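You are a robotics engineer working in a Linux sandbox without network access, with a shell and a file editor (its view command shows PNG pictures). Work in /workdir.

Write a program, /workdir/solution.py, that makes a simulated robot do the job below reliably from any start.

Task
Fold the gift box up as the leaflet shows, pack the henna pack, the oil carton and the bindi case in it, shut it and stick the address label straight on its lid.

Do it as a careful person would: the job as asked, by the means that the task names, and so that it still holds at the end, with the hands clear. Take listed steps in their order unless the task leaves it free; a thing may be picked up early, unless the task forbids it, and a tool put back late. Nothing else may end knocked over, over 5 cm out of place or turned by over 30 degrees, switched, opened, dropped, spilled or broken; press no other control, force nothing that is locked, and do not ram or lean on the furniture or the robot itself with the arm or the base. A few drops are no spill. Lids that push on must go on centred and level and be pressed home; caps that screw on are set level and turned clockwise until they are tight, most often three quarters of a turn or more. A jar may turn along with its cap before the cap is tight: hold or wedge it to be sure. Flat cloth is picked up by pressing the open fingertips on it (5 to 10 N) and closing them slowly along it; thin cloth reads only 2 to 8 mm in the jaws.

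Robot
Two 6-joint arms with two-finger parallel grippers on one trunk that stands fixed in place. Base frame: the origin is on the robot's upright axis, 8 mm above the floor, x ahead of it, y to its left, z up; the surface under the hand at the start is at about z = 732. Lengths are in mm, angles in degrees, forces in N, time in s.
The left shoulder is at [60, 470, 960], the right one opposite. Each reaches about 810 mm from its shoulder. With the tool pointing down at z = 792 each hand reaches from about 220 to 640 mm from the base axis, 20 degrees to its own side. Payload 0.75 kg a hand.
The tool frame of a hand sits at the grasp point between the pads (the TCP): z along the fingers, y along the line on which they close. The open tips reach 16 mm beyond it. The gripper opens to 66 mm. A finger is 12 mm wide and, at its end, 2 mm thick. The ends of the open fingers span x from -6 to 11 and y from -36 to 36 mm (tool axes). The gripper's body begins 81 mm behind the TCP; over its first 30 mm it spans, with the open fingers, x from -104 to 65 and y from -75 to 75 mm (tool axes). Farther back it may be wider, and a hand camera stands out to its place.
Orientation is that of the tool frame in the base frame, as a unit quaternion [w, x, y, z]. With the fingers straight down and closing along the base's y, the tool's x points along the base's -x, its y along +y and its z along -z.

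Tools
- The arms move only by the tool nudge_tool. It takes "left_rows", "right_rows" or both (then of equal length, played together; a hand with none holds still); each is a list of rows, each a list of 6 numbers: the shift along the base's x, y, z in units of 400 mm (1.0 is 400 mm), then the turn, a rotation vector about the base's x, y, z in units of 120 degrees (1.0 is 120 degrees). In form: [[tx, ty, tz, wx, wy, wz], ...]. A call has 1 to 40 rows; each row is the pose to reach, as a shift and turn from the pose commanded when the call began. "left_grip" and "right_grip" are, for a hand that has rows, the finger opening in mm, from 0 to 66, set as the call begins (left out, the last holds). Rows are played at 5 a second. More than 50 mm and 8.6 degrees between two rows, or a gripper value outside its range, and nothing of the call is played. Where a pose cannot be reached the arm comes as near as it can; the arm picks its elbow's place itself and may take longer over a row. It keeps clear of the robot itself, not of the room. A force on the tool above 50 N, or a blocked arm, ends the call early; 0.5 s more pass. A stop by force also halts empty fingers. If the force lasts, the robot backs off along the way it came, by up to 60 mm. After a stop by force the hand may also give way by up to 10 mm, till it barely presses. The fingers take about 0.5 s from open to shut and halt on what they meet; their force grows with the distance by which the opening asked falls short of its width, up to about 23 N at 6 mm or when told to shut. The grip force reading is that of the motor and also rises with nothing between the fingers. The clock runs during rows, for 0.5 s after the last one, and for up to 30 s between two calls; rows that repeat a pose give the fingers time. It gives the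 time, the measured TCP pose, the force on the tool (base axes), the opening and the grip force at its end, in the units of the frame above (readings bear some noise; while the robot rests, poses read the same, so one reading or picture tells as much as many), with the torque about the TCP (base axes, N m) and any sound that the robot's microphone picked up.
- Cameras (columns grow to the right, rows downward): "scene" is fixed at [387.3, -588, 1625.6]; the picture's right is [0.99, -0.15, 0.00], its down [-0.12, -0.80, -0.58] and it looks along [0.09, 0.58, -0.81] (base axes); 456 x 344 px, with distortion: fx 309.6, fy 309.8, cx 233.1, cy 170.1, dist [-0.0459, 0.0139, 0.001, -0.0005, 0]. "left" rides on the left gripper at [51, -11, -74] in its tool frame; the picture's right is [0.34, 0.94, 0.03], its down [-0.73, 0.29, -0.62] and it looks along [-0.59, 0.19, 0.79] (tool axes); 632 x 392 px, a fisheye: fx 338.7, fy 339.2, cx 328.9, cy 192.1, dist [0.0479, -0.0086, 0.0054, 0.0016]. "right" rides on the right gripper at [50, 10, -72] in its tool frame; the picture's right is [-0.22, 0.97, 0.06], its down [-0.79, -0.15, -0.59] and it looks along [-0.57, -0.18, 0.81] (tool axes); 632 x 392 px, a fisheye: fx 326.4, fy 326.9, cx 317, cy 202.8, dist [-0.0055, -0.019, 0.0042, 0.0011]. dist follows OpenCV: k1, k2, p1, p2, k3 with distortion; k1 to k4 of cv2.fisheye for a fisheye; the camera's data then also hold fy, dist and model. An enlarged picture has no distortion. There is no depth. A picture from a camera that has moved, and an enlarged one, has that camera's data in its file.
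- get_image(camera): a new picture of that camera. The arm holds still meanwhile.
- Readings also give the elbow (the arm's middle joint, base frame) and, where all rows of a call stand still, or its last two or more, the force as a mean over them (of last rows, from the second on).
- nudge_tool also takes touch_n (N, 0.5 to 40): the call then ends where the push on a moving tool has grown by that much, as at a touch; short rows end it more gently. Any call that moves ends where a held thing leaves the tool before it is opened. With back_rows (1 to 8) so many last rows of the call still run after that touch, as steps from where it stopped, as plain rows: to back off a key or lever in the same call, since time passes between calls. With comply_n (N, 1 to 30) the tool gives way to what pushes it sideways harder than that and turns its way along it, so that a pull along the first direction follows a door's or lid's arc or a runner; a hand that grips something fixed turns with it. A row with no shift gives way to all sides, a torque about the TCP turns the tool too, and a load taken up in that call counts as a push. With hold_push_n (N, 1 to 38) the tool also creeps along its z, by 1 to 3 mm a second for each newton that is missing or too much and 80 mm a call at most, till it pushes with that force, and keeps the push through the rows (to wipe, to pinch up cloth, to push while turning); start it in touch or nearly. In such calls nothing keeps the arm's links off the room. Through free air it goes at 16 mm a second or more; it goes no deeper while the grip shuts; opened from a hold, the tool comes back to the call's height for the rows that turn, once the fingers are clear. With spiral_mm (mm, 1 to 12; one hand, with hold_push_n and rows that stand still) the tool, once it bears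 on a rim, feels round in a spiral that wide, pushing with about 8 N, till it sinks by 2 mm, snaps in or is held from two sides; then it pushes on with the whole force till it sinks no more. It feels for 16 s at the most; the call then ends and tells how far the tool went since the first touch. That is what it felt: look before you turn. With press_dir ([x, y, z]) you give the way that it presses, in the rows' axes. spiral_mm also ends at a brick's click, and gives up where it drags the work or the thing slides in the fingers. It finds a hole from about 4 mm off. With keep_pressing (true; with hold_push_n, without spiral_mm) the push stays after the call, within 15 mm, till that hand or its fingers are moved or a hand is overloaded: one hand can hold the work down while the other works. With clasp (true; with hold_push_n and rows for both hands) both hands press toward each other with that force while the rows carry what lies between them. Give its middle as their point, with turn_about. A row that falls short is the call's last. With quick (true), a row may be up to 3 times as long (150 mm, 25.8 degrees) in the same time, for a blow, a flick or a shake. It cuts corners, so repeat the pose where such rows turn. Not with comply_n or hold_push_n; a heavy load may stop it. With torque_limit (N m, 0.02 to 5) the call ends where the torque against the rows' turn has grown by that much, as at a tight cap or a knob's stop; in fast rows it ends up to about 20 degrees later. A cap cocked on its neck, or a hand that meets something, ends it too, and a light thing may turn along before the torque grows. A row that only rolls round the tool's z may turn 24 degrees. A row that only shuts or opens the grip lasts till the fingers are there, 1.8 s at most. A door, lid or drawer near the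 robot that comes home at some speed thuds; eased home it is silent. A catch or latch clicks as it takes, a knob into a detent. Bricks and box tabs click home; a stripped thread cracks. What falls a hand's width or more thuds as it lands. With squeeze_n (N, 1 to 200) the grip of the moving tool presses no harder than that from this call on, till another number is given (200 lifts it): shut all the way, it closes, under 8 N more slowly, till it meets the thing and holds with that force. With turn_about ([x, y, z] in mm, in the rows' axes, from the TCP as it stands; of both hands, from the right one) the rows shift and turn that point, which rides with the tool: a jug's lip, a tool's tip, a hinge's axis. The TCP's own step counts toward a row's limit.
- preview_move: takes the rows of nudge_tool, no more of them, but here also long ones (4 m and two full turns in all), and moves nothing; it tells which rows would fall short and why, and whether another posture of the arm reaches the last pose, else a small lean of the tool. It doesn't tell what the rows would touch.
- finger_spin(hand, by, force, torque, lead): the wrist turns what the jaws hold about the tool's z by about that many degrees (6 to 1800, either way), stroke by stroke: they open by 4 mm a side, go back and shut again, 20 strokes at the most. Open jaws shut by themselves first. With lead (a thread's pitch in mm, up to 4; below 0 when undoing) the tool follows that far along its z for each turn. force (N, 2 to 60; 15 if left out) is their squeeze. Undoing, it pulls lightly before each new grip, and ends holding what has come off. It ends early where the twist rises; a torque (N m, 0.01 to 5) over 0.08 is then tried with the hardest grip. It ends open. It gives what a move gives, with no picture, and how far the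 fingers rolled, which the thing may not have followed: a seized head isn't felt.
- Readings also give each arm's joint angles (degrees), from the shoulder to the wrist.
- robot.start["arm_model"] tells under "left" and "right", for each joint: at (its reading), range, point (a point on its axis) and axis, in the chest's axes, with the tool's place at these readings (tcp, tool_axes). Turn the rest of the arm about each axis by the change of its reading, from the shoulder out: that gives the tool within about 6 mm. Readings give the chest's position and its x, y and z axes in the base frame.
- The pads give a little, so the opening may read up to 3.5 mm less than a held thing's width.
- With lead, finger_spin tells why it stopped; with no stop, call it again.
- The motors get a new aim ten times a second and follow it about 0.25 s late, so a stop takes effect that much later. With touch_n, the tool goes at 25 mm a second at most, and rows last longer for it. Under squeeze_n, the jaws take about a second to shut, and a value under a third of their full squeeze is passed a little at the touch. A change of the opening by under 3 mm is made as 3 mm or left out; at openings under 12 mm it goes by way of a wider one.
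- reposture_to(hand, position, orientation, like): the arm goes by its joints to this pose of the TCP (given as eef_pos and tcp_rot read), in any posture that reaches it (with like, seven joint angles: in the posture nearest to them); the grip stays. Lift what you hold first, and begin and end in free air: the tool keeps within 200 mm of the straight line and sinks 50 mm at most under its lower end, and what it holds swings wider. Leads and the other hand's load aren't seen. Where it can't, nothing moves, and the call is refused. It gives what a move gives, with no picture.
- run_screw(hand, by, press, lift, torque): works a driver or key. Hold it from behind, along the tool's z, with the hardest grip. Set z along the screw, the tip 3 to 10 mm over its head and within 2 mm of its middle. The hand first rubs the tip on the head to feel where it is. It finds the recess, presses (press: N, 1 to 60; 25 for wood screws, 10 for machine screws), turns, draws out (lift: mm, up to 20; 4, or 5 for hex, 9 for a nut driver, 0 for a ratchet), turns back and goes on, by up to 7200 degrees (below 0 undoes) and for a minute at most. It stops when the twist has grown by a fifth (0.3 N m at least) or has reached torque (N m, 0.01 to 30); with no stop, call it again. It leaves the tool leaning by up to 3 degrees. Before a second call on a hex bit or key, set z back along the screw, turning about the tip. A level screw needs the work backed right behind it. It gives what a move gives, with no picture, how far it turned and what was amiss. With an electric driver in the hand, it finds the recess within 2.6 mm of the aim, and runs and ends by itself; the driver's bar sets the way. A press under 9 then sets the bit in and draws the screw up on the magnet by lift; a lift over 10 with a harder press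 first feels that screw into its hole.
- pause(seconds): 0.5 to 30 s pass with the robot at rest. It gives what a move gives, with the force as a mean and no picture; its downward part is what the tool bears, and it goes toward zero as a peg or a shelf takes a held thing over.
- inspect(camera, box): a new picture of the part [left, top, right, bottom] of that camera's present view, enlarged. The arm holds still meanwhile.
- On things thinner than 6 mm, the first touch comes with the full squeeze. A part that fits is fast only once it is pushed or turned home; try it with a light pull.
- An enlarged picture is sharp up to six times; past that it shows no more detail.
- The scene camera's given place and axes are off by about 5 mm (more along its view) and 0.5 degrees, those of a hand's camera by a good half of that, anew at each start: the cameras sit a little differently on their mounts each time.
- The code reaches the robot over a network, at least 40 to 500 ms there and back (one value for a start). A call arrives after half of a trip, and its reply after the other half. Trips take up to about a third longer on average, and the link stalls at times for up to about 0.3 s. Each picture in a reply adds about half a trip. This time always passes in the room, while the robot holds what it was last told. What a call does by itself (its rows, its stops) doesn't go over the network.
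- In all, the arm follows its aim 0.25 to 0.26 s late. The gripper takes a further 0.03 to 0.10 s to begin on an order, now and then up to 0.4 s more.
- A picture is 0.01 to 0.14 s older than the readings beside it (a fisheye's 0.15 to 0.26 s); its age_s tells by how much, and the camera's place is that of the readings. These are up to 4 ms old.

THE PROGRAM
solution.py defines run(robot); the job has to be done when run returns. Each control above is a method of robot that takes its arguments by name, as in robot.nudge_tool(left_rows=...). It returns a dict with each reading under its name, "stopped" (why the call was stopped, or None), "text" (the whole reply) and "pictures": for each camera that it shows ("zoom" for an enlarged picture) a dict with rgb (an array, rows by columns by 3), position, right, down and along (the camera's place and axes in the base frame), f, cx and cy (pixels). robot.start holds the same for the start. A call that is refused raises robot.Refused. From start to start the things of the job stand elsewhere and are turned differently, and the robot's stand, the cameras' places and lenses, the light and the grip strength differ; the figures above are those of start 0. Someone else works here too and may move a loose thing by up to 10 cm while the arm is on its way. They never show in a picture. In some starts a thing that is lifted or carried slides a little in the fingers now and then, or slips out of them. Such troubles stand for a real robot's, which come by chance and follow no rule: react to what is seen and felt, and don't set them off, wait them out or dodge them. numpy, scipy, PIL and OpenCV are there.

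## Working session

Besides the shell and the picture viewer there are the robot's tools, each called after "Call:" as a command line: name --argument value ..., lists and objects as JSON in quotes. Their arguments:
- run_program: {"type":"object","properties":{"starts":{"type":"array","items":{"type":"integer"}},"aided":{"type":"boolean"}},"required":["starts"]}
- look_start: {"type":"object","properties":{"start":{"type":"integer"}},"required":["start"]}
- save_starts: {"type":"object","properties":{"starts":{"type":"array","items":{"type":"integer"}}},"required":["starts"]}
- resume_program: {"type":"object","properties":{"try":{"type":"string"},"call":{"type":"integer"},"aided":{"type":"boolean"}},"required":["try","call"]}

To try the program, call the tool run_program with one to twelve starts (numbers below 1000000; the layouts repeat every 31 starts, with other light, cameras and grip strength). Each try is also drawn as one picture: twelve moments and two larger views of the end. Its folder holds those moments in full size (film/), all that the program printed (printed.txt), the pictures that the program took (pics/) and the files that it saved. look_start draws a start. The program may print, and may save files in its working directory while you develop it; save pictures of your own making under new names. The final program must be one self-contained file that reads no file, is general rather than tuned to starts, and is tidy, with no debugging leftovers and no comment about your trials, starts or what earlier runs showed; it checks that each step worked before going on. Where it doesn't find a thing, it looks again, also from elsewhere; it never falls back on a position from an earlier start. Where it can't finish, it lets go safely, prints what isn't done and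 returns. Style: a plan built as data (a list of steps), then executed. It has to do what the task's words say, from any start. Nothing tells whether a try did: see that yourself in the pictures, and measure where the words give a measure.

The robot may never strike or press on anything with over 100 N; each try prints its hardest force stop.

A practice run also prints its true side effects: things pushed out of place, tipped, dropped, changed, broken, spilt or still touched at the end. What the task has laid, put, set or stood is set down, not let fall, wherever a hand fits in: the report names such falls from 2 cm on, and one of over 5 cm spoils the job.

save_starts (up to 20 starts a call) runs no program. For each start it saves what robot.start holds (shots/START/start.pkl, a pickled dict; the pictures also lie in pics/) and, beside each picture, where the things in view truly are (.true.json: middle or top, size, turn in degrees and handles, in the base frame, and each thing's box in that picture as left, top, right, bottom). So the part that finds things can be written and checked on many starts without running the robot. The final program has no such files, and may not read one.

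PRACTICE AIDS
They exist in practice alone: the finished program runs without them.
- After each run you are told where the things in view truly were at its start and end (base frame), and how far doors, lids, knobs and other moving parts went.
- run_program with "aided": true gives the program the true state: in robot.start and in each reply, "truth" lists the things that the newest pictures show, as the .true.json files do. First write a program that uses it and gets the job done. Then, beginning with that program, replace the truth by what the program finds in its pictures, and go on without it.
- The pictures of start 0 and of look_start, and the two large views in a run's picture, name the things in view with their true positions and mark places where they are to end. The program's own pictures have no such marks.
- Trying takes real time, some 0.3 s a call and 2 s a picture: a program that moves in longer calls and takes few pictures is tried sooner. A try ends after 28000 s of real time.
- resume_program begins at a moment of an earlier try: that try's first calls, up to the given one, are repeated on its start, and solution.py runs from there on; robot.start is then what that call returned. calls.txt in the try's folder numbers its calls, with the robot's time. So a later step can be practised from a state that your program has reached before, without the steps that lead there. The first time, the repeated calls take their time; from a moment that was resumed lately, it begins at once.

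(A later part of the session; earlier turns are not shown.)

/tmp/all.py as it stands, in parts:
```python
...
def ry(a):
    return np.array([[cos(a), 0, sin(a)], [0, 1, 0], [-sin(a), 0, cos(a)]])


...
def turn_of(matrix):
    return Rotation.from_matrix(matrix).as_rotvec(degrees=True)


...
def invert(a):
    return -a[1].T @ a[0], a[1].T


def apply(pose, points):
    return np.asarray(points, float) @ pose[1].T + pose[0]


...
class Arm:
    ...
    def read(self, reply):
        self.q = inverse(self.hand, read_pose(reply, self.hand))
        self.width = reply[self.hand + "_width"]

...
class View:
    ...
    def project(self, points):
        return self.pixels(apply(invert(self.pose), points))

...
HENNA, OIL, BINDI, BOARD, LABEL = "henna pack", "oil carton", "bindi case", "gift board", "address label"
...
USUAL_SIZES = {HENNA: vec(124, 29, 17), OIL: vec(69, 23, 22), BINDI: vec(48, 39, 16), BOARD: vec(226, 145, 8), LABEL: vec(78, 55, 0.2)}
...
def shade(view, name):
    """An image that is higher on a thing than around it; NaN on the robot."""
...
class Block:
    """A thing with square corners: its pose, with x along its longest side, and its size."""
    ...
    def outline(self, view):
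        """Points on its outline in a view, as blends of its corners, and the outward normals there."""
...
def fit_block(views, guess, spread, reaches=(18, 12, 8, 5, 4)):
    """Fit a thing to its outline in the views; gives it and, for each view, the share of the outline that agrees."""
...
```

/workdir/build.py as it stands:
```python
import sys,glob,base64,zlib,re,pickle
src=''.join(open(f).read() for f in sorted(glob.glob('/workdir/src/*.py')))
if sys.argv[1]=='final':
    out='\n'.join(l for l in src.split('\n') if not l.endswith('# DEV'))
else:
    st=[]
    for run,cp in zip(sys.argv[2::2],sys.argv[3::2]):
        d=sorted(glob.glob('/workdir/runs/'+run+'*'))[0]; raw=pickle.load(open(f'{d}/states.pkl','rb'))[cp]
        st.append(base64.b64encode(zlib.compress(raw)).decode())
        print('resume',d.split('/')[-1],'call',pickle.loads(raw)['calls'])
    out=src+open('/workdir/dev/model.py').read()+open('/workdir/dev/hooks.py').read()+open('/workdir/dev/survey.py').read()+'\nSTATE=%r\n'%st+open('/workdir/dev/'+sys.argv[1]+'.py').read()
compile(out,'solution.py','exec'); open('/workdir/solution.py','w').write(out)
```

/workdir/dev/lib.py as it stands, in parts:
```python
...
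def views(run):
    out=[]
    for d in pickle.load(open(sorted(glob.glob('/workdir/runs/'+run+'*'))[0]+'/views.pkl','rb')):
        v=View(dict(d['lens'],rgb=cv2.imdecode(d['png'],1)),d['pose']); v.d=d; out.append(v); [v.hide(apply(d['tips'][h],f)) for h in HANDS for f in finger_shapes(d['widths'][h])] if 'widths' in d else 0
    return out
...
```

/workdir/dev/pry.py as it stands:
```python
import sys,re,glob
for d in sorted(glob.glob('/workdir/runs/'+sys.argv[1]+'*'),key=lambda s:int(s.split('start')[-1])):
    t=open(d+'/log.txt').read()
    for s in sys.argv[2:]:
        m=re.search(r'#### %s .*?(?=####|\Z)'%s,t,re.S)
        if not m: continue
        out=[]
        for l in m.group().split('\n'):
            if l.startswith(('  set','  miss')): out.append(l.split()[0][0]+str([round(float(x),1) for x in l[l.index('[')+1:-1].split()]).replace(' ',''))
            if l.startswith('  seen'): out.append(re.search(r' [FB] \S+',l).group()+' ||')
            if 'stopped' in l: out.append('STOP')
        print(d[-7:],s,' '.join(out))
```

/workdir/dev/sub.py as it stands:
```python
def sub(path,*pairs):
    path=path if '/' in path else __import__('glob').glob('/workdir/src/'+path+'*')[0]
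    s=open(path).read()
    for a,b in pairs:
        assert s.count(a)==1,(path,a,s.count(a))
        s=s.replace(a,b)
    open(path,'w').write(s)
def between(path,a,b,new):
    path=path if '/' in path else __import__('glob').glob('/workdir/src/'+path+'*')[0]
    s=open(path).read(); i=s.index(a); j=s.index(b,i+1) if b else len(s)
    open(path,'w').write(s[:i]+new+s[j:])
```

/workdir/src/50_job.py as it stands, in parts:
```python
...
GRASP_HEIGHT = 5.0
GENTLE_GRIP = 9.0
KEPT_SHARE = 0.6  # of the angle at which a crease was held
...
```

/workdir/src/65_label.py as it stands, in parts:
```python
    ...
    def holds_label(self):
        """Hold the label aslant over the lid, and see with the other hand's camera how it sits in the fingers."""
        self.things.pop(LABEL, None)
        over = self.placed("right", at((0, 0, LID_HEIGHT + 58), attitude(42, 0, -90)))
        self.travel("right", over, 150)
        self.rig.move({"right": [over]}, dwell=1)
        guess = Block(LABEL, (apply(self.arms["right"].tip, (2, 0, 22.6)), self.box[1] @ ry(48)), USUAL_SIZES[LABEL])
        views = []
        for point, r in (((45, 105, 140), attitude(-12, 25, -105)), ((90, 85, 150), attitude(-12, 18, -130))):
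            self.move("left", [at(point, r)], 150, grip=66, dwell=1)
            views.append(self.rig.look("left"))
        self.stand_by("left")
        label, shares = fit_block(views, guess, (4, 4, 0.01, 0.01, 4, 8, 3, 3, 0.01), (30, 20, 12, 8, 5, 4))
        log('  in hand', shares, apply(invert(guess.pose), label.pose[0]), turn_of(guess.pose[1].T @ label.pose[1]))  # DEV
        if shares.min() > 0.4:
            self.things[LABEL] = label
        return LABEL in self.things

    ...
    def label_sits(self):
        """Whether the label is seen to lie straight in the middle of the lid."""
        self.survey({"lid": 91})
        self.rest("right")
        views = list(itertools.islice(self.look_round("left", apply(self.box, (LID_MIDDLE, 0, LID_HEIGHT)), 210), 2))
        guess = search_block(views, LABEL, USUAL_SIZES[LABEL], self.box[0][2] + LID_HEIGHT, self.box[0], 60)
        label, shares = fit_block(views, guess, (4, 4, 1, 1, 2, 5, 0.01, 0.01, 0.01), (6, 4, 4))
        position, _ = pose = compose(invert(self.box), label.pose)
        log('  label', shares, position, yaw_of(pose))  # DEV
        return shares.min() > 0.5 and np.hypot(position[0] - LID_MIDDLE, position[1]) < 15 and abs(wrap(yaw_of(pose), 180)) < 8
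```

```bash
cd /workdir && sed -i 's/^GENTLE_GRIP = 9.0/GENTLE_GRIP = 3.5/' src/50_job.py && cat dev/labv.py && grep -h "in hand" runs/08[0-5]*/log.txt; cat src/30_vision.py
```

```text
exec(open('/workdir/dev/lib.py').read())
import re
_shade=shade
def mkshade(k):
    @functools.lru_cache(maxsize=40)
    def sh(view,name):
        L=np.log(view.smooth()+12); im=0.25*L[...,2]-k*np.clip(L[...,0]-L[...,1],0.05,0.45)
        return np.where(view.fingers,np.nan,cv2.morphologyEx(im,cv2.MORPH_CLOSE,np.ones((5,5))))
    return sh
def log(*a): pass
for d in sorted(glob.glob('runs/082*')):
    d=d[5:]; V=views(d); cp={int(m[0]):int(m[1]) for m in re.findall(r'checkpoint s(\d+) call (\d+)',open('runs/'+d+'/log.txt').read())}
    st=lambda s:[v for v in V if cp[s]<v.d['call']<=cp.get(s+1,9999)]
    if 24 in cp:
        vs=st(24); A=dict(vs[0].d['angles'],lid=91,flap=88,back=91,**{'left wing':89,'right wing':89})
        print(d,'lid',track_box(vs,vs[0].d['box'],A,{'front':(79,99),'back':(81,101),'lid':(0,110)})[1]['lid'])
    for k in (0,0.5):
        shade=mkshade(k); s='%s %.1f'%(d[4:],k)
        vs=st(2)[-2:]; box=vs[-1].d['box']; t=true_block(LABEL,vs[-1].d['truth'])
        b,sh=fit_block(vs,search_block(vs,LABEL,USUAL_SIZES[LABEL],box[0][2]+75,t.pose[0],110),(8, 8, 2, 0.01, 0.01, 8, 0.5, 0.5, 0.01)); s+=' feeder %s %s'%(sh,(b.pose[0]-t.pose[0]).round(1))
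        s+=' coarse %.0f'%np.linalg.norm(search_block(st(2)[:2],LABEL,USUAL_SIZES[LABEL],box[0][2]+75,(430,-300),280).pose[0]-t.pose[0])
        if 26 in cp:
            vs=st(25)[-2:]; box=vs[-1].d['box']; g=Block(LABEL,(apply(vs[-1].d['tips']['right'],(2,0,22.6)),box[1]@ry(48)),USUAL_SIZES[LABEL])
            b,sh=fit_block(vs,g,(4,4,0.01,0.01,4,8,3,3,0.01),(30,20,12,8,5,4)); s+=' hand %s %s'%(sh,apply(invert(g.pose),b.pose[0]).round(1))
            vs=st(26)[-2:]; box=vs[-1].d['box']; g=search_block(vs,LABEL,USUAL_SIZES[LABEL],box[0][2]+LID_HEIGHT,box[0],60)
            b,sh=fit_block(vs,g,(4,4,1,1,2,5,0.01,0.01,0.01),(6,4,4)); s+=' lid %s %s'%(sh,apply(invert(box),b.pose[0]).round(1))
        print(s)
  in hand [0.85 0.83] [2.52 0.13 0.  ] [-0.    2.79  0.6 ]
  in hand [0.84 0.87] [ 4.23  1.97 -0.  ] [-0.    3.8  -1.71]
  in hand [0.44 0.69] [ 2.62  0.52 -0.  ] [-0.    1.61  1.66]
  in hand [0.83 0.87] [ 3.3   1.91 -0.  ] [-0.    4.65 -2.07]
  in hand [0.78 0.77] [ 3.18  1.45 -0.  ] [-0.    3.95  0.6 ]
  in hand [0.81 0.8 ] [-2.5   3.78 -0.  ] [-0.    3.19  1.05]
  in hand [0.75 0.82] [ 2.9   0.69 -0.  ] [-0.    3.78 -0.05]
  in hand [0.85 0.87] [ 2.39 -1.36 -0.  ] [-0.    3.36 -0.13]
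  in hand [0.84 0.85] [ 3.42 -0.42 -0.  ] [-0.    2.42  1.88]
  in hand [0.81 0.86] [ 0.36 -0.03 -0.  ] [ 0.    3.56 -0.13]
  in hand [0.34 0.88] [ 4.77  2.8  -0.  ] [-0.    1.62 -0.6 ]
  in hand [0.18 0.07] [-12.77   3.91  -0.  ] [ 0.   -8.78  1.11]
  in hand [0.07 0.18] [-3.13 -8.11  0.  ] [ -0.    -0.89 -16.79]

# ---------------------------------------------------------------- pictures

def camera_pose(picture):
    axes = np.array([picture["right"], picture["down"], picture["along"]], float).T
    return vec(*picture["position"]), Rotation.from_matrix(axes).as_matrix()


def sample(image, pixels):
    """Image values at pixels; NaN outside the picture."""
    grid = pixels.astype(np.float32).reshape(len(pixels), -1, 2)
    values = cv2.remap(image, grid[..., 0], grid[..., 1], cv2.INTER_LINEAR,
                       borderMode=cv2.BORDER_CONSTANT, borderValue=(np.nan,) * 4)
    return values.reshape(pixels.shape[:-1] + image.shape[2:])


class View:
    """A picture with its lens and the camera's pose."""

    def __init__(self, picture, pose):
        self.lens = {key: value for key, value in picture.items() if key != "rgb"}
        self.rgb = np.asarray(picture["rgb"], np.uint8)
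        self.pose = pose
        self.fingers = np.zeros(self.rgb.shape[:2], bool)

    def hide(self, points):
        """Mark what a convex part of a hand covers."""
        seen = apply(invert(self.pose), points)
        if np.sum(seen[:, 2] > 2) > 2:
            hull = cv2.convexHull(np.round(self.pixels(seen[seen[:, 2] > 2])).astype(np.int32))
            self.fingers |= cv2.fillConvexPoly(np.zeros(self.fingers.shape, np.uint8), hull, 1) > 0

    def pixels(self, points):
        """Pixels of points given in the camera's frame."""
        lens = self.lens
        x, y, z = np.moveaxis(points, -1, 0)
        if lens.get("model") == "fisheye":
            radius = np.hypot(x, y) + 1e-9
            angle = np.arctan2(radius, z)
            gain = angle * np.polyval([*lens["dist"][::-1], 1], angle ** 2) / radius
            x, y = x * gain, y * gain
        else:
            x, y = x / np.maximum(z, 1e-3), y / np.maximum(z, 1e-3)
            if "dist" in lens:
                k1, k2, p1, p2, k3 = lens["dist"]
                r2 = x * x + y * y
                gain = np.polyval([k3, k2, k1, 1], r2)
                x, y = (x * gain + 2 * p1 * x * y + p2 * (r2 + 2 * x * x),
                        y * gain + p1 * (r2 + 2 * y * y) + 2 * p2 * x * y)
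        return np.stack([lens["cx"] + lens["f"] * x, lens["cy"] + lens.get("fy", lens["f"]) * y], -1)

    def project(self, points):
        return self.pixels(apply(invert(self.pose), points))

    def smooth(self):
        return cv2.GaussianBlur(self.rgb.astype(np.float32), (0, 0), 0.7)

    def dark(self):
        """Where the robot's own black parts fill the picture."""
        value = self.smooth().max(-1)
        dark = value < 0.42 * np.percentile(value, 75)
        return ndi.binary_dilation(ndi.binary_opening(dark, iterations=2), iterations=3)

    def pinkness(self):
        """High on the card, lower on the table, NaN on the robot."""
        pink = np.log(self.smooth() + 12) @ np.float32([0.3, -1, 0.7])
        pink[self.dark()] = np.nan
        return pink

    def tint(self):
        """Red and blue against green, on a log scale; NaN on the robot."""
        tint = np.log(self.smooth() + 12) @ np.float32([[1, 0], [-1, -1], [0, 1]])
        tint[self.dark()] = np.nan
        return tint

    def slopes(self):
        return np.dstack([ndi.gaussian_filter(self.tint, (0.9, 0.9, 0), order, truncate=2.3) for order in ((0, 1, 0), (1, 0, 0))])

    def rims(self, points, outward, tangents):
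        """Pixels of points on edges, and the unit vectors across these edges, outward."""
        pixels = self.project(points)
        across = unit(self.project(points + tangents) - pixels) @ np.array([[0, 1], [-1, 0]])
        return pixels, across * np.sign(np.sum(across * (self.project(points + outward) - pixels), -1, keepdims=True))

    def fading(self, pixels, across, offsets):
        """How steeply the card's pink fades outward, at offsets from each pixel."""
        slopes = sample(self.slopes, pixels[:, None] + across[:, None] * offsets[:, None])
        drop = -slopes[..., :2] * across[:, None, :1] - slopes[..., 2:] * across[:, None, 1:]
        return np.linalg.norm(np.maximum(drop, 0), axis=-1)


def edge_points(polygon, step=4.0, shortest=5.0, trim=1.5):
    """Points along a flat polygon's sides, and the outward normals there."""
    polygon = np.asarray(polygon, float)
    following = np.roll(polygon, -1, 0)
    winding = np.sign(np.sum(polygon[:, 0] * following[:, 1] - polygon[:, 1] * following[:, 0]))
    points, normals = [], []
    for a, b in zip(polygon, following):
        length = np.linalg.norm(b - a)
        if length >= shortest:
            along, count = (b - a) / length, max(1, int((length - 2 * trim) / step))
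            for s in trim + (np.arange(count) + 0.5) / count * (length - 2 * trim):
                points.append([*(a + along * s), 0])
                normals.append([winding * along[1], -winding * along[0], 0])
    return np.array(points), np.array(normals)


def strongest(response, offsets, reach):
    """For each row, the offset of the highest response, nearer ones preferred, and its height."""
    best = np.clip((response * np.exp(-0.5 * (offsets / reach) ** 2)).argmax(1), 1, len(offsets) - 2)
    before, peak, after = (response[np.arange(len(best)), best + d] for d in (-1, 0, 1))
    fine = np.clip(0.5 * (before - after) / (before - 2 * peak + after - 1e-9), -1, 1)
    return offsets[best] + fine * (offsets[1] - offsets[0]), peak


def steepest_drop(image, pixels, outward, reach):
    """For each pixel, how far outward of it the image drops most steeply, and how steeply."""
    offsets = np.arange(-reach - 3, reach + 3.01, 0.5)
    profiles = sample(image, pixels[:, None] + outward[:, None] * offsets[:, None])
    drop = -ndi.gaussian_filter1d(profiles, 1.6 if reach < 10 else 3, axis=1, order=1, truncate=2.5)
    return strongest(np.nan_to_num(drop)[:, 5:-5], offsets[5:-5], reach)


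def search_outline(shades, outline, height, yaws, cell, blur, near=(400, 0), radius=650):
    """Rough pose of a level outline inside which images are higher than around it; `shades` holds (view, image)."""
    points, normals = edge_points(outline, cell)
    half = int(np.linalg.norm(points, axis=1).max() / cell) + 2
    offsets = cell * np.arange(-(radius // cell) - half, radius // cell + half + 1)
    ground = np.stack(np.meshgrid(near[0] + offsets, near[1] + offsets, height, indexing="ij"), -1)[:, :, 0]
    total, found = 0, []
    for view, image in shades:
        seen = sample(image, view.project(ground))
        slopes = np.nan_to_num(np.dstack([ndi.gaussian_filter(seen, 0.7, order, truncate=2) for order in ((1, 0), (0, 1))]))
        total = total + slopes / (np.linalg.norm(slopes, axis=-1, keepdims=True) + 0.02)
    total = cv2.GaussianBlur(total.astype(np.float32), (0, 0), blur)
    for yaw in yaws:
        template = np.zeros((2 * half + 1, 2 * half + 1, 2), np.float32)
        cells = np.round((points @ rz(yaw).T)[:, :2] / cell).astype(int) + half
        np.add.at(template, tuple(cells.T), -(normals @ rz(yaw).T)[:, :2])
        _, score, _, (j, i) = cv2.minMaxLoc(cv2.matchTemplate(total, template, cv2.TM_CCORR))
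        found.append((score, i + half, j + half, yaw))
    _, i, j, yaw = max(found)
    return ground[i, j], rz(yaw)


# ---------------------------------------------------------------- the flat blank

CARD = 3.0
HALF_OUTLINE = [
    (-93.8, 0), (-94.6, 3.8), (-96.7, 7.1), (-100, 9.2), (-103.7, 10), (-103.7, 85), (-101.6, 85), (-100, 106.7),
    (-85.9, 131.4), (-58.3, 131.4), (-54.3, 127.4), (-52.3, 127.4), (-52.3, 141.4), (-48.4, 141.4), (-45.4, 197.5),
    (-8, 197.5), (-7, 200.2), (7, 200.2), (8, 197.5), (45.4, 197.5), (48.4, 141.4), (52.3, 141.4), (52.3, 127.4),
    (54.3, 127.4), (58.3, 131.4), (85.9, 131.4), (100, 106.7), (101.6, 85), (103.5, 85), (103.5, 77), (105.8, 77),
    (108.8, 88.5), (118, 100), (133, 111.8), (148.5, 120), (181.5, 120), (196.1, 77), (203, 77), (203, 72), (229, 72),
    (236.5, 70), (242.8, 65.3), (247.2, 59), (249.2, 51.7), (249.2, 0)]
OUTLINE = np.array(HALF_OUTLINE + [(x, -y) for x, y in HALF_OUTLINE[-2:0:-1]])


def search_blank(view, height):
    return search_outline([(view, view.pinkness())], OUTLINE, height, range(-60, 61, 3), 4.0, 2.0)


def fit_blank(view, guess, reaches=(30, 20, 12, 7, 4, 3)):
    """The flat blank's pose in the camera's frame, and how many outline points agree with it."""
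    pink = view.pinkness()
    points, normals = edge_points(OUTLINE)
    points[:, 2] = CARD
    pose = compose(invert(view.pose), guess)
    for reach in reaches:
        seen = apply(pose, points)
        pixels = view.pixels(seen)
        along = unit(view.pixels(apply(pose, points + 0.5 * np.cross(UP, normals))) - pixels)
        out = np.c_[-along[:, 1], along[:, 0]]
        shift, strength = steepest_drop(pink, pixels, out, reach)
        if np.sum(strength > 0) < 30:
            return pose, 0
        use = strength > 0.4 * np.percentile(strength[strength > 0], 70)
        target, out, seen = (pixels + out * shift[:, None])[use], out[use], seen[use]
        centre = seen.mean(0)

        def nudge(x):
            return centre + x[3:] - matrix_of(x[:3]) @ centre, matrix_of(x[:3])

        fit = least_squares(lambda x: np.sum((view.pixels(apply(nudge(x), seen)) - target) * out, 1),
                            np.zeros(6), loss="cauchy", f_scale=max(0.4, reach / 8), max_nfev=20)
        pose = compose(nudge(fit.x), pose)
    return pose, int(np.sum(np.abs(fit.fun) < 0.8))
```

```bash
cd /workdir && cat dev/lib.py | head -40; cat > /tmp/l.py <<'E'
exec(open('/workdir/dev/lib.py').read())
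import re
def log(*a): pass
d='085_start44'; V=views(d)
vs=[v for v in V if v.d['call']>593 and v.d['cam']=='left'][:2]
box=vs[-1].d['box']; g=Block(LABEL,(apply(vs[-1].d['tips']['right'],(2,0,22.6)),box[1]@ry(48)),USUAL_SIZES[LABEL])
b,sh=fit_block(vs,g,(4,4,0.01,0.01,4,8,3,3,0.01),(30,20,12,8,5,4)); print(sh)
ims=[]
for v in vs:
    s=np.nan_to_num(shade(v,LABEL),nan=0.6); im=np.dstack([np.clip((s-0.7)/0.7*255,0,255).astype(np.uint8)]*3)
    for I in (v.rgb.copy(),im):
        bl,_=b.outline(v)
        for p in v.project(bl@b.corners): cv2.circle(I,tuple(int(x) for x in p),1,(0,0,255),-1)
        ims.append(I[::-1,::-1])
cv2.imwrite('pics/m.png',np.vstack([np.hstack(ims[:2]),np.hstack(ims[2:])])[...,::-1])
E
python3 /tmp/l.py
```

```text
import glob,pickle,sys,json
_s=''.join(open(_f).read() for _f in sorted(glob.glob('/workdir/src/*.py'))); open('/tmp/all.py','w').write(_s); exec(compile(_s,'/tmp/all.py','exec'))
np.set_printoptions(suppress=True,precision=2,linewidth=220)
def log(*a): print(*a)
def views(run):
    out=[]
    for d in pickle.load(open(sorted(glob.glob('/workdir/runs/'+run+'*'))[0]+'/views.pkl','rb')):
        v=View(dict(d['lens'],rgb=cv2.imdecode(d['png'],1)),d['pose']); v.d=d; out.append(v); [v.hide(apply(d['tips'][h],f)) for h in HANDS for f in finger_shapes(d['widths'][h])] if 'widths' in d else 0
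    return out
def save(name,im): cv2.imwrite('/workdir/pics/'+name+'.png',np.ascontiguousarray(im[...,::-1]) if im.ndim==3 else im)
def scatter(sets,w=330,h=260,title=''):
    im=np.full((h,w,3),255,np.uint8); al=np.vstack([np.c_[x,y] for x,y in sets]); lo,hi=al.min(0),al.max(0); hi=hi+1e-6
    f=lambda p:(int(15+(p[0]-lo[0])/(hi[0]-lo[0])*(w-30)),int(h-15-(p[1]-lo[1])/(hi[1]-lo[1])*(h-30)))
    cv2.line(im,f((lo[0],0)),f((hi[0],0)),(200,200,200)); cv2.line(im,f((0,lo[1])),f((0,hi[1])),(200,200,200))
    for (x,y),c in zip(sets,[(255,0,0),(0,0,255),(0,160,0),(200,120,0)]):
        for p in zip(x,y): cv2.circle(im,f(p),2,c,-1)
    cv2.putText(im,'%s x %.1f..%.1f y %.1f..%.1f'%(title,lo[0],hi[0],lo[1],hi[1]),(3,12),0,.4,(0,0,0)); return im
exec(open('/workdir/dev/survey.py').read())
def overlay(v,box,A,col=(0,255,0),im=None,k=1):
    im=cv2.resize(v.rgb,None,fx=k,fy=k,interpolation=cv2.INTER_CUBIC) if im is None else im
    for n,p in panel_poses(A).items():
        for z in (0,3):
            pts=apply(compose(box,p),edge_points(PANELS[n][3],3,2,0)[0]+z*UP); c=apply(invert(v.pose),pts); u=v.pixels(c)[c[:,2]>5]
            for x,y in (u+.5)*k-.5:
                if 0<=x<im.shape[1]-1 and 0<=y<im.shape[0]-1: im[int(round(y)),int(round(x))]=col
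    return im
def start_truth(n):
    T={}
    for f in glob.glob(f'/workdir/shots/{n}/pics/*.true.json'):
        d=json.load(open(f))
        for t in (d if isinstance(d,list) else d['things']): T[t['name']]=t
    return T
def start_views(n):
    s=pickle.load(open(f'/workdir/shots/{n}/start.pkl','rb')); return {c:View(p,camera_pose(p)) for c,p in s['pictures'].items()}

def draw_block(im,v,b,col=(0,255,255)):
    c=b.corners
    for i,j in itertools.combinations(range(8),2):
        if i^j in(1,2,4): cv2.polylines(im,[np.round(v.project(np.linspace(c[i],c[j],8))*8).astype(np.int32)],False,col,1,cv2.LINE_AA,3)
def edge_overlay(v,box,A,k=1,im=None):
[0.39 0.88]
```

View /workdir/pics/m.png

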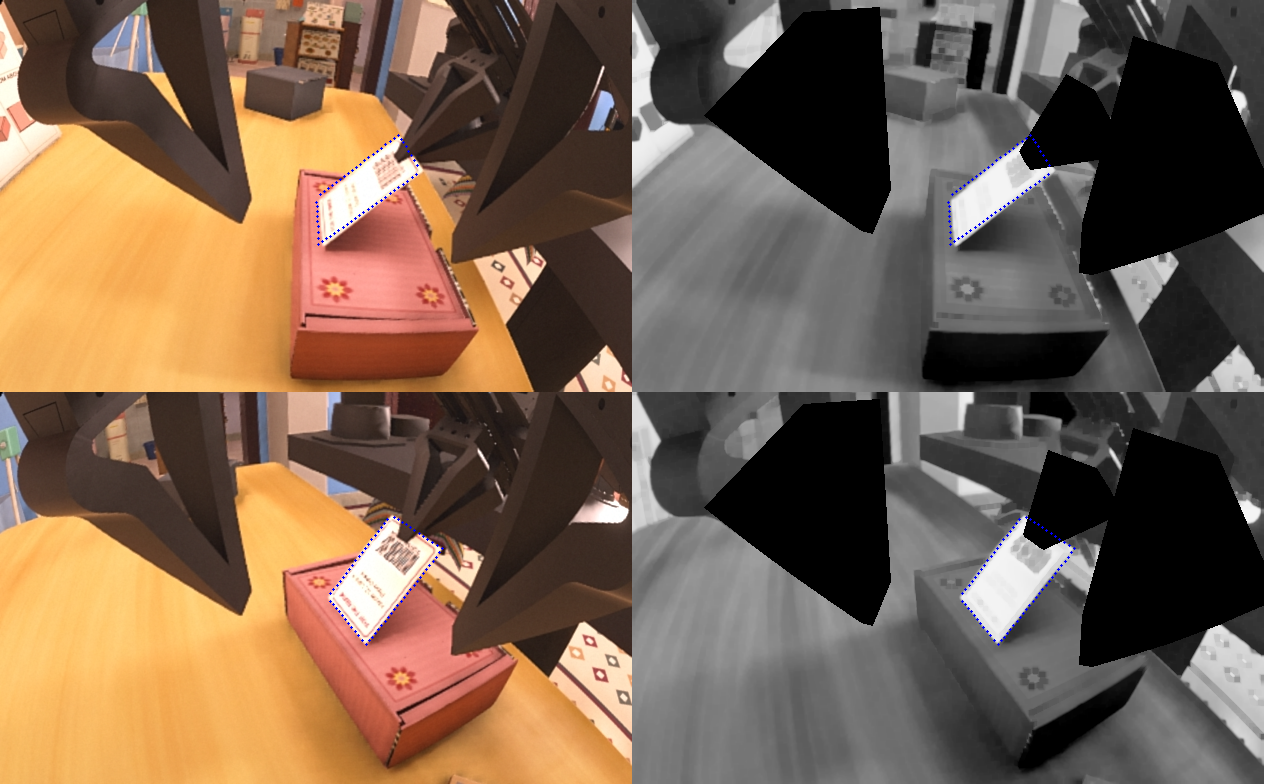

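```bash
cd /workdir && cat > /tmp/l.py <<'E'
exec(open('/workdir/dev/lib.py').read())
import re
def log(*a): pass
for d in sorted(glob.glob('runs/08[25]*')):
    d=d[5:]; cp={int(m[0]):int(m[1]) for m in re.findall(r'checkpoint s(\d+) call (\d+)',open('runs/'+d+'/log.txt').read())}
    if 25 not in cp: continue
    V=views(d); al=[v for v in V if cp[25]<v.d['call']<=cp.get(26,9999) and v.d['cam']=='left']
    for i in range(0,len(al),2):
        vs=al[i:i+2]; s=d[4:]
        box=vs[-1].d['box']; g=Block(LABEL,(apply(vs[-1].d['tips']['right'],(2,0,22.6)),box[1]@ry(48)),USUAL_SIZES[LABEL])
        for sp in ((4,4,0.01,0.01,4,8,3,3,0.01),(4,4,1,0.01,4,8,3,3,0.01)):
            b,sh=fit_block(vs,g,sp,(30,20,12,8,5,4)); s+=' | %s %s %s'%(sh,apply(invert(g.pose),b.pose[0]).round(1),turn_of(g.pose[1].T@b.pose[1]).round(1))
        print(s)
E
python3 /tmp/l.py; grep -h "  label " runs/08[25]*/log.txt
```

```text
start10 | [0.85 0.81] [ 2.5  0.7 -0. ] [-0.   2.9  0.5] | [0.85 0.81] [ 2.5  0.6 -0.1] [-0.   2.9  0.5]
start7 | [0.84 0.87] [ 3.8  1.8 -0. ] [-0.   3.9 -1.7] | [0.85 0.87] [ 4.1 -0.1 -1.6] [-0.   3.9 -1.4]
start8 | [0.8  0.82] [ 3.   0.6 -0. ] [-0.   3.7  0.3] | [0.83 0.85] [ 3.5 -1.5 -1.9] [-0.   3.6  0.5]
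start12 | [0.83 0.87] [ 3.3  1.9 -0. ] [-0.   4.6 -2.1] | [0.83 0.87] [ 3.4  1.3 -0.5] [-0.   4.7 -1.9]
start14 | [0.78 0.77] [ 3.2  1.5 -0. ] [-0.   4.   0.6] | [0.83 0.77] [ 3.4 -0.9 -1.9] [-0.   2.8  1.2]
start18 | [0.81 0.8 ] [-2.6  3.9 -0. ] [-0.   3.2  1.1] | [0.79 0.8 ] [-2.4  3.4 -0.5] [-0.   3.   1.2]
start19 | [0.8  0.82] [ 2.8  0.6 -0. ] [-0.   3.8 -0. ] | [0.87 0.84] [ 3.4 -2.  -2.3] [-0.   3.5  0.6]
start32 | [0.85 0.87] [ 2.3 -1.2 -0. ] [-0.   3.4 -0.1] | [0.87 0.87] [ 2.4 -2.4 -1. ] [-0.   3.3  0. ]
start33 | [0.84 0.87] [ 3.4 -0.5 -0. ] [-0.   2.3  2. ] | [0.86 0.87] [ 3.8 -2.4 -1.7] [-0.   2.5  2. ]
start34 | [0.83 0.86] [ 0.3 -0.1 -0. ] [ 0.   3.5 -0.1] | [0.81 0.86] [ 0.3 -0.3 -0.1] [ 0.   3.5 -0.1]
start44 | [0.39 0.88] [ 4.6  2.8 -0. ] [-0.   1.7 -0.7] | [0.85 0.86] [ 5.2 -1.6 -4.3] [-0.   3.7 -1.2]
start44 | [0.31 0.11] [ 2.3  0.2 -0. ] [0.  0.3 0.8] | [0.28 0.15] [ 2.7  0.7 -0.3] [0.  0.6 1.2]
start44 | [0.07 0.18] [-3.1 -8.1  0. ] [ -0.   -0.9 -16.8] | [0.07 0.18] [-3.8 -7.9  0.1] [ -0.   -0.9 -17.2]
  label [1.   0.99] [ 1.7  -1.17 54.55] -0.49391187631317873
  label [0.99 0.92] [ 0.59 -2.37 54.26] 0.5890371430345971
  label [0.31 0.53] [ 4.32 -0.75 53.2 ] -0.5434101134581139
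  label [1. 1.] [ 3.01 -0.77 55.04] 0.1883202721907457
  label [0.62 1.  ] [ 1.16 -0.83 54.08] -0.25035012217930247
  label [1. 1.] [ 5.83 -2.51 55.56] -0.4691917173226113
  label [1. 1.] [ 3.33 -0.99 54.22] -0.01231074631905516
  label [1. 1.] [ 4.78 -1.51 53.94] -0.6723730422786657
  label [1. 1.] [ 3.14 -0.32 55.41] -0.3890712887392128
  label [0.96 0.95] [ 1.94 -0.   55.55] 0.0019182005224148365
```

```bash
cd /workdir && python3 - <<'E'
exec(open('/workdir/dev/sub.py').read())
sub('65',("(4, 4, 0.01, 0.01, 4, 8, 3, 3, 0.01)","(4, 4, 1, 0.01, 4, 8, 3, 3, 0.01)"),("if shares.min() > 0.4:","if shares.mean() > 0.42:"),("return shares.min() > 0.5 and","return shares.mean() > 0.5 and"))
E
cat src/56_fold.py; python3 dev/pry.py 085 4 6; ./S 085
```

```text
    # ------------------------------------------------------------ folding

    def pin(self, hand, x, y, spread, lean, force=30.0):
        """Hold the box down with the spread fingertips."""
        r, edge = attitude(0, lean, -90), (10, 0, 0)
        self.rise(hand, 40)
        self.move(hand, [at((x, y, z), r, edge) for z in (90, CARD + 9)], 150, grip=spread)
        self.move(hand, [at((x, y, CARD), r, edge, down * UP) for down in (0, -force)], 30)

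    def pry(self, hand, hinge, radius, inward, square, finger, angle, preloads, effort, sinking):
        """Start a flat panel's fold by the friction of one fingertip's lower corner on its cut edge."""
        def corner_first(a):
            return square @ rz(-np.sign(finger[1]) * np.interp(a, (20, 55), (11, 0)))

        edge, inward, r = hinge.behind(0, radius), vec(*inward), corner_first(0)
        for gap, height in ((4, 90), (1, 12)):
            outside = edge - gap * inward
            self.move(hand, [at(outside + z * UP, r, finger) for z in (height, 8)], 150, grip=66)
            self.move(hand, [at(outside, r, finger), at(outside, r, finger, -6 * UP)], 25)
            if self.where(hand, finger)[2] > edge[2] - sinking:
                break
        else:
            raise Failed("the fingertip found no table beside the card")
        edge[2] = self.where(hand, finger)[2]
        for _ in range(4):
            self.move(hand, [at(edge, r, finger, share * preloads[0] * inward - down * UP)
                             for share, down in ((0, 6), (0.5, 7), (1, 6), (1, 5), (1, 4), (1, 3))], 15)
            given = (self.where(hand, finger) - edge) @ inward
            log('  set', self.where(hand, finger) - edge)  # DEV
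            if given < 0.5:
                break
            if given > 14:
                raise Failed("the fingertip slid over the card")
            edge = edge + (given + 0.5) * inward
        hinge.point += edge - hinge.behind(0, radius)
        axis, path = np.cross(hinge.flat, hinge.square), [at(edge, r, finger, preloads[0] * inward - down * UP) for down in (2, 1)]
        for share in np.linspace(0, 1, int(angle / 2.5)):
            a = angle * (0.3 * share + 0.7 * share ** 2)
            preload = np.interp(a, (0.42 * angle, angle), preloads) * matrix_of(a * axis) @ inward
            path.append(at(hinge.behind(a, radius), corner_first(a), finger, preload + effort * np.tanh(a / 15) * hinge.onward(a)))
        self.move(hand, path, 80, dwell=6)
        log('  miss', self.where(hand, finger) - hinge.behind(angle, radius))  # DEV

    def raise_front(self):
        hand = self.near
        self.pin(OTHER[hand], 29, 10, 40, 45)
        hinge, r, finger = Hinge((-51.6, 29, CARD / 2), (-1, 0, 0)), attitude(9, 16, -90), (10, -33, 0)
        self.pry(hand, hinge, 52.1, (1, 0, 0), r, finger, 66, (15, 12), 4.5, 5)
        self.move(hand, [at(hinge.behind(50, 54), r, finger), at(hinge.behind(45, 66), r, finger)], 60)

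    def crease_front(self):
        """Bend the front wall well past upright and hold it there, so that it springs back to about square."""
        hand, hinge, finger = self.near, Hinge((-51.6, 32, CARD / 2), (-1, 0, 0)), (8, -33, 0)
        self.pin(OTHER[hand], 45, 70, 66, 45)
        lean = np.clip((self.box[0][0] - 342) / 2, 4, 14)
        r = attitude(lean, 5, -90)
        self.move(hand, [at((-105, 32, 90), attitude(4, 5, -90), finger), at(hinge.behind(30, 70), r, finger)], 150, grip=66)
        path = [at(hinge.behind(a, 44), attitude(max(0, lean - a / 8), min(22, 5 + a / 4), -90), finger, min(4.5, a / 15) * hinge.onward(a))
                for a in sweep(15, 140)]
        self.move(hand, [at(hinge.behind(10, 62), r, finger)] + path, 60)
        self.wait(10)
        r = attitude(0, 22, -90)
        self.move(hand, [at(hinge.behind(a, 46), r, finger, max(0, a - 100) / 10 * hinge.onward(a)) for a in sweep(125, 60)]
                  + [at((-80, 45, 80), r, finger)], 80)

    def raise_back(self):
        """Raise the back wall by the flap's side edge: pry it off the table, then wrap the pad round that edge."""
        hand, hinge, inward = self.near, Hinge((51.6, 72, CARD / 2), (1, 0, 0)), vec(0, -1, 0)
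        tip, pad, radius = (10, 33, 0), (2, 33, -13), 163

        def wrapped(angle, wrap_angle, slant):
            along, onward = hinge.along(min(angle, 90)), hinge.onward(min(angle, 90))
            y = -inward * cos(wrap_angle) - onward * sin(wrap_angle)
            z = -along * cos(slant) - (onward * cos(wrap_angle) - inward * sin(wrap_angle)) * sin(slant)
            return np.column_stack([np.cross(y, z), y, z])

        def spot(a):
            wrap_angle, slant, preload = (np.interp(a, (7, 30, 60, 75, 90, 118), values) for values in
                                          ((14, 25, 42, 58, 75, 80), (113, 90, 58, 46, 36, 34), (5, 4, 3, 2, 2, 1.5)))
            return at(hinge.behind(a, radius), wrapped(a, wrap_angle, slant), pad, preload * inward + 1.3 * hinge.onward(a))

        self.pin(OTHER[hand], 14, 10, 60, 45, force=34)
        r = wrapped(0, 8, 120)
        self.pry(hand, hinge, radius, inward, r, tip, 38, (6, 5), 1.3, 12)
        self.move(hand, [at(hinge.behind(30, radius) - 8 * inward, r, tip), at(spot(7)[0] - 8 * inward, spot(7)[1])])
        self.pin(OTHER[hand], -9, 70, 26, 52, force=34)
        self.move(hand, [spot(7)], 25)
        self.move(hand, [spot(a) for a in sweep(15, 118, 8)], 80)
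        self.wait(8)
        hinge, r = Hinge((51.6, 58, CARD / 2), (1, 0, 0)), attitude(0, 32, -90)
        self.move(hand, [at(hinge.behind(a, 156), r, (10, 33, 0)) for a in sweep(110, 48)]
                  + [at(hinge.behind(48, 156) + (0, 100, 0), r, (10, 33, 0))], 120)

    def crease_back(self):
        hand, hinge, r = self.near, Hinge((51.6, 58, CARD / 2), (1, 0, 0)), attitude(0, 32, -90)
        self.pin(OTHER[hand], -8, 152, 26, 30)
        finger, first = (10, 25, 0), self.angles["back"] - 14
        self.move(hand, [at(hinge.behind(first, 156) + (0, y, 0), r, finger) for y in (110, 0)], 150, grip=50)
        self.move(hand, [at(hinge.behind(a, 156), r, finger, 1.3 * hinge.onward(a)) for a in sweep(first, 147)], 90)
        self.wait(10)
        self.move(hand, [at(hinge.behind(a, 156), r, finger) for a in sweep(135, 72)] + [at((75, 130, 200), r)], 120)

    def fold_ears(self, hand):
        """Turn in the two ears of a side, and crease them together with the open fingers."""
        self.pin(OTHER[hand], 0, 110, 60, 38)
        for wall in ("back", "front"):
            if self.angles[f"{hand} {wall} ear"] < 45:
                self.turn_ear(hand, wall)
        r = attitude(0, 52, -90)
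        self.move(hand, [at((0, 150, 35), r)], 120, grip=58, dwell=1)
        self.move(hand, [at((0, y, z), r, push=(0, -push, 0)) for y, z, push in ((125, 21, 0), (92, 20, 3))], 50)
        self.move(hand, [at((0, 48, 18), r, push=(0, -5, 0))], 40, grip=66)
        self.wait(11)
        self.move(hand, [at((0, 90, 22), r), at((0, 120, 26), r), at((0, 160, 80), r)], 80)

    def turn_ear(self, hand, wall):
        """The fingertips spiral inward and upward, so that their friction lifts the ear off the side strip."""
        upright, angle = Hinge((51.6, 85, CARD / 2), (1, 0, 0)), self.angles[wall]
        m = vec(1 if wall == "back" else -1, 1, 1)

        def spot(a, effort=0.0, shift=(0, 0, 0)):
            hinge = Hinge(m * upright.behind(angle, np.interp(a, (0, 55), (12, 20)), 0), (0, 1, 0), m * upright.onward(angle))
            r = attitude(0, np.interp(a, (45, 115), (35, 55) if wall == "back" else (28, 40)), -90)
            return at(hinge.behind(a, np.interp(a, (-32, 0, 55), (42, 38, 31)), 5) + shift, r, push=effort * hinge.onward(a))

        self.move(hand, [spot(-32, shift=(0, y, z)) for y, z in ((35, 35), (0, 7))], 150, grip=0)
        self.move(hand, [spot(-15)] + [spot(a, effort=1.7) for a in sweep(0, 115, 15)], 70, dwell=5)
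        self.move(hand, [spot(85), spot(85, shift=(0, 65, 20))], 120)

    def land_on_ears(self):
        """Lay the flanks of the left hand's open fingers on the two left ears."""
        r, flank = attitude(0, 72, -90), (14.3, 0, -32)
        self.move("left", [at((-15, 115, 90), r, flank), at((0, 93, 65), r, flank)], 120, grip=40)
        self.move("left", [at((2, 91, 63), r, flank)], grip=62, dwell=2)
        self.move("left", [at((2, 90, 53), r, flank), at((2, 90, 51), r, flank, -18 * UP)], 25)

    def draw_ears(self, last):
        """Draw the front and back walls upright by closing the fingers that lie on their ears."""
        r, flank = attitude(0, 72, -90), (14.3, 0, -32)
        for width in sweep(62, last, 11)[1:]:
            self.move("left", [at((1.5, 89, 49), r, flank, -18 * UP)], 25, grip=width, dwell=1)

    def square_walls(self):
        self.land_on_ears()
        self.draw_ears(35)
        self.wait(3)

    def raise_side(self, hand):
        """Tip the box onto its back edge, set a pad under the side strip's end, put the box down and swing the strip up."""
        holder, hinge, pivot = OTHER[hand], Hinge((-25, 88.3, CARD / 2), (0, 1, 0)), vec(51.6, 0, 0)
        r, tip, pad = attitude(5, 16, -166), (2, -33, 0), (2, -33, -13)
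        hold = self.take_wall(holder, 20 if holder in self.clicked else 35)
        self.move(holder, [at(*compose((pivot - ry(a) @ pivot, ry(a)), hold[:2])) for a in (5, 10, 15)], 30)
        self.move(hand, [at(hinge.behind(9, 120) + z * UP, r, pad) for z in (70, 0)], 150, grip=66)
        self.move(hand, [at(hinge.behind(9, 110), r, pad, -2.5 * hinge.along(9))], 25, dwell=1)
        self.press_down(holder, hold)
        self.move(hand, [at(hinge.behind(a, 109), r, pad, 1.2 * hinge.onward(a) - max(0, 4 - a / 20) * hinge.along(a))
                         for a in sweep(11, 96, 8)], 80)
        self.wait(4)
        self.move(hand, [at(hinge.behind(a, 116), r, tip) for a in sweep(85, 60)] + [at((-22, 170, 125), r, tip)], 120)
        self.free_wall(holder)

    def roll_right_side(self):
        self.land_on_ears()
        self.stand_side("right")
        self.draw_ears(48)
        self.roll_side("right")
        self.pinch_side("right")

    def roll_left_side(self):
        self.press_down("right", self.take_wall("right", 12))
        self.stand_side("left")
        self.roll_side("left")
        self.free_wall("right")
        self.stand_by("right")
        self.pinch_side("left")

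    def hooked(self, side):
        """Whether a side strip's end is already bent over."""
        return self.angles[side + " top"] + self.angles[side + " inner"] > 70

    def side_locked(self, side):
        """Whether a side wall was heard to click and is seen to stand."""
        square = {f"{side} {name}": 90 for name in ("outer", "top", "inner")}
        clicked, self.rig.heard_click = self.rig.heard_click, False
        if clicked:
            self.angles.update(square, **{f"{side} {wall} ear": 90 for wall in ("front", "back")}, front=89, back=89)
        if clicked and self.stands({side + " outer": 90}, 8):
            self.clicked.add(side)
        else:
            self.survey(square)
        return side in self.clicked

    def take_wall(self, hand, height):
        """Pinch the hand's side wall if that is finished, or else the front wall."""
        if hand in self.clicked:
            self.stand_by(hand, -160)
            points, r = [(-3, 85, z) for z in (72, height)], attitude(14, 0, -180)
        else:
            hinge, angle = Hinge((-51.6, 42, CARD / 2), (-1, 0, 0)), self.angles["front"]
            points, r = [hinge.behind(angle, z, 0) for z in (72, height)], ry(angle - 90) @ attitude(0, 38, -90)
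        self.move(hand, [at(points[0], r)], 120, grip=26)
        self.move(hand, [at(points[1], r)], 80)
        self.rig.grip(hand, 0)
        return at(points[1], r)

    def press_down(self, hand, hold):
        position, r, _ = hold
        self.move(hand, [hold] + [at(position - 3 * UP, r, push=down * UP) for down in (0, -21)], 30)

    def free_wall(self, hand):
        self.rig.move({hand: [(*self.arms[hand].tip, -5 * UP)]})
        self.rig.grip(hand, 38)
        self.rise(hand, 75)

    def stand_side(self, hand):
        """Push a raised, straight side strip upright with the back of the inner finger, and open the fingers."""
        if self.hooked(hand):
            return
        r, outer = attitude(14, 12, -180), Hinge((-3, 88.3, CARD / 2), (0, 1, 0))
        self.move(hand, [at((-3, 192, 125), r), at(outer.behind(30, 122), r)], 150, grip=0)
        self.move(hand, [at(outer.behind(a, np.interp(a, (36, 72), (104, 102)), 5), r) for a in sweep(36, 72)], 60)
        self.move(hand, [at(outer.behind(88, 98, 5), r, (0, 26, 0))], 25, grip=52, dwell=1)

    def roll_side(self, hand):
        """Roll the strip's end over the ears and get the wall between the fingers."""
        if self.hooked(hand):
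            r, pad, outer = attitude(11, 20, -172), (0, -33, -9), Hinge((-3, 88.3, CARD / 2), (0, 1, 0))
            self.move(hand, [at((-3, 148, z), r, pad) for z in (95, 44)], 150, grip=66)
            self.move(hand, [at(outer.behind(a, 53), r, pad, 2.5 * outer.onward(a)) for a in sweep(52, 88)], 60)
        else:
            r, finger, top = attitude(14, 12, -180), (0, 26, 0), Hinge((-3, 85, 56), (0, 0, 1), (0, -1, 0))
            self.move(hand, [at(top.behind(a, 42 - a / 30, 3), r, finger, 2 * top.onward(min(a, 90))) for a in sweep(0, 120)], 60)
        for width, z, out in ((42, 32, 9), (36, 24, 6)):
            self.move(hand, [at((-3, 90.5, z), attitude(14, out, -180), (0, -width / 2, 0), -2 * UP)], 25, grip=width)

    def pinch_side(self, hand):
        """Pinch the wall at its foot, leaning inward so that the closing finger lifts the tab over the floor.

        Then rock the hand inward from new grips, which draws the inner wall down till its tab clicks.
        """
        def pinch(lean, push=0.0):
            return at((-3, 85, 12), attitude(14, lean, -180), push=-push * UP)

        inward = next((lean for lean in range(-10, -3) if self.arms[hand].reaches(self.placed(hand, pinch(lean))[:2], 1)), -3)
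        self.move(hand, [at((-3, 90.5, 11), attitude(14, 0, -180), (0, -18, 0), -2 * UP)], 25)
        for lean, width in ((max(-6, inward), 30), (max(-8, inward), 26), (inward, 26)):
            self.move(hand, [at((-3, 91, 11.5), attitude(14, lean, -180), (0, -width / 2, 0))], 25, grip=width, dwell=1)
            self.move(hand, [pinch(lean)], 25, grip=0, dwell=5)
            if self.arms[hand].width < 10.5:
                break
        for outward in (3, 5, 6, 6):
            if self.rig.heard_click:
                break
            self.rig.grip(hand, 15)
            self.move(hand, [pinch(outward)], 60, dwell=1)
            self.rig.grip(hand, 0)
            self.move(hand, [pinch(outward, 10)] + [pinch(inward, push) for push in (20, 20, 20, 5)], 30)
        self.rig.grip(hand, 30)
        self.move(hand, [at((-3, 85, 66), attitude(14, -4, -180))], 80)
start12 4 s[1.5,1.7,0.9] s[-0.6,1.6,0.6] m[-11.0,1.9,-7.1]  F 24/24 ||
start12 6 s[-1.7,-3.3,0.7] s[-0.9,-1.2,0.7] s[-0.9,0.3,0.7] m[0.3,0.1,-2.9]  B 61/60 ||
start14 4 s[1.3,1.2,0.8] s[-0.5,1.3,0.4] m[-9.8,1.1,-5.5]  F 24/25 ||
start14 6 s[-0.9,-0.4,1.8] m[-0.1,-1.6,-2.1]  B 60/61 ||
start18 4 s[0.5,0.6,0.1] s[-0.5,0.6,0.4] m[-9.7,1.0,-6.5]  F 26/25 ||
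start18 6 s[-0.8,-0.2,0.5] m[1.1,-0.1,-2.7]  B 62/61 ||
start19 4 s[1.6,1.6,0.0] s[-0.5,1.4,0.1] m[-11.1,1.9,-6.8]  F 23/24 ||
start19 6 s[0.0,-1.0,-0.1] s[0.1,0.2,-0.6] m[-0.3,-0.4,-2.3]  B 62/61 ||
start32 4 s[0.3,0.3,0.4] m[19.6,12.8,-8.8]  F 6/8 || s[1.6,0.9,0.8] s[-0.5,0.9,0.0] m[7.5,5.9,-5.0]  F 37/38 ||
start32 6 s[-1.9,-2.5,1.3] s[-1.7,0.2,0.9] m[-0.8,-0.8,-3.0]  B 63/60 ||
start33 4 s[1.3,1.8,0.7] s[-0.5,1.7,0.5] m[-11.2,1.5,-6.2]  F 24/25 ||
start33 6 s[-1.4,-2.8,1.5] s[-0.5,-1.2,1.8] s[-0.9,0.3,0.3] m[0.9,-0.1,-4.2]  B 61/60 ||
start34 4 s[1.3,2.6,0.2] s[-0.3,2.7,0.1] m[-11.3,3.3,-7.3]  F 23/24 ||
start34 6 s[-3.1,-1.2,2.0] s[-2.5,0.1,0.2] m[-0.7,0.2,-4.7]  B 62/61 ||
start44 4 s[2.6,2.5,0.7] s[-0.3,2.5,0.3] m[-7.6,3.0,-5.4]  F 26/27 ||
start44 6 s[-0.6,-0.7,1.0] s[-0.9,-0.0,0.5] m[-0.6,0.1,-1.6]  B 62/61 ||
== 085_start12 s27 call 628 t 1602 cpu 61
== 085_start14 s27 call 635 t 1365 cpu 62
CHECK FAILED make room to fold
== 085_start18 s27 call 641 t 1412 cpu 62
== 085_start19 s27 call 624 t 1511 cpu 61
== 085_start32 s27 call 683 t 1513 cpu 65
CHECK FAILED make room to fold
CHECK FAILED make room to fold
CHECK FAILED raise the front wall
== 085_start33 s27 call 637 t 1510 cpu 62
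== 085_start34 s27 call 656 t 1478 cpu 66
CHECK FAILED make room to fold
== 085_start44 s25 call 593 t 1387 cpu 59
CHECK FAILED peel the label off its feeder
CHECK FAILED peel the label off its feeder
CHECK FAILED peel the label off its feeder
FAILED 25 Traceback (most recent call last):
18:12
```

```bash
cd /workdir && python3 build.py full
```

```text
(no output)
```

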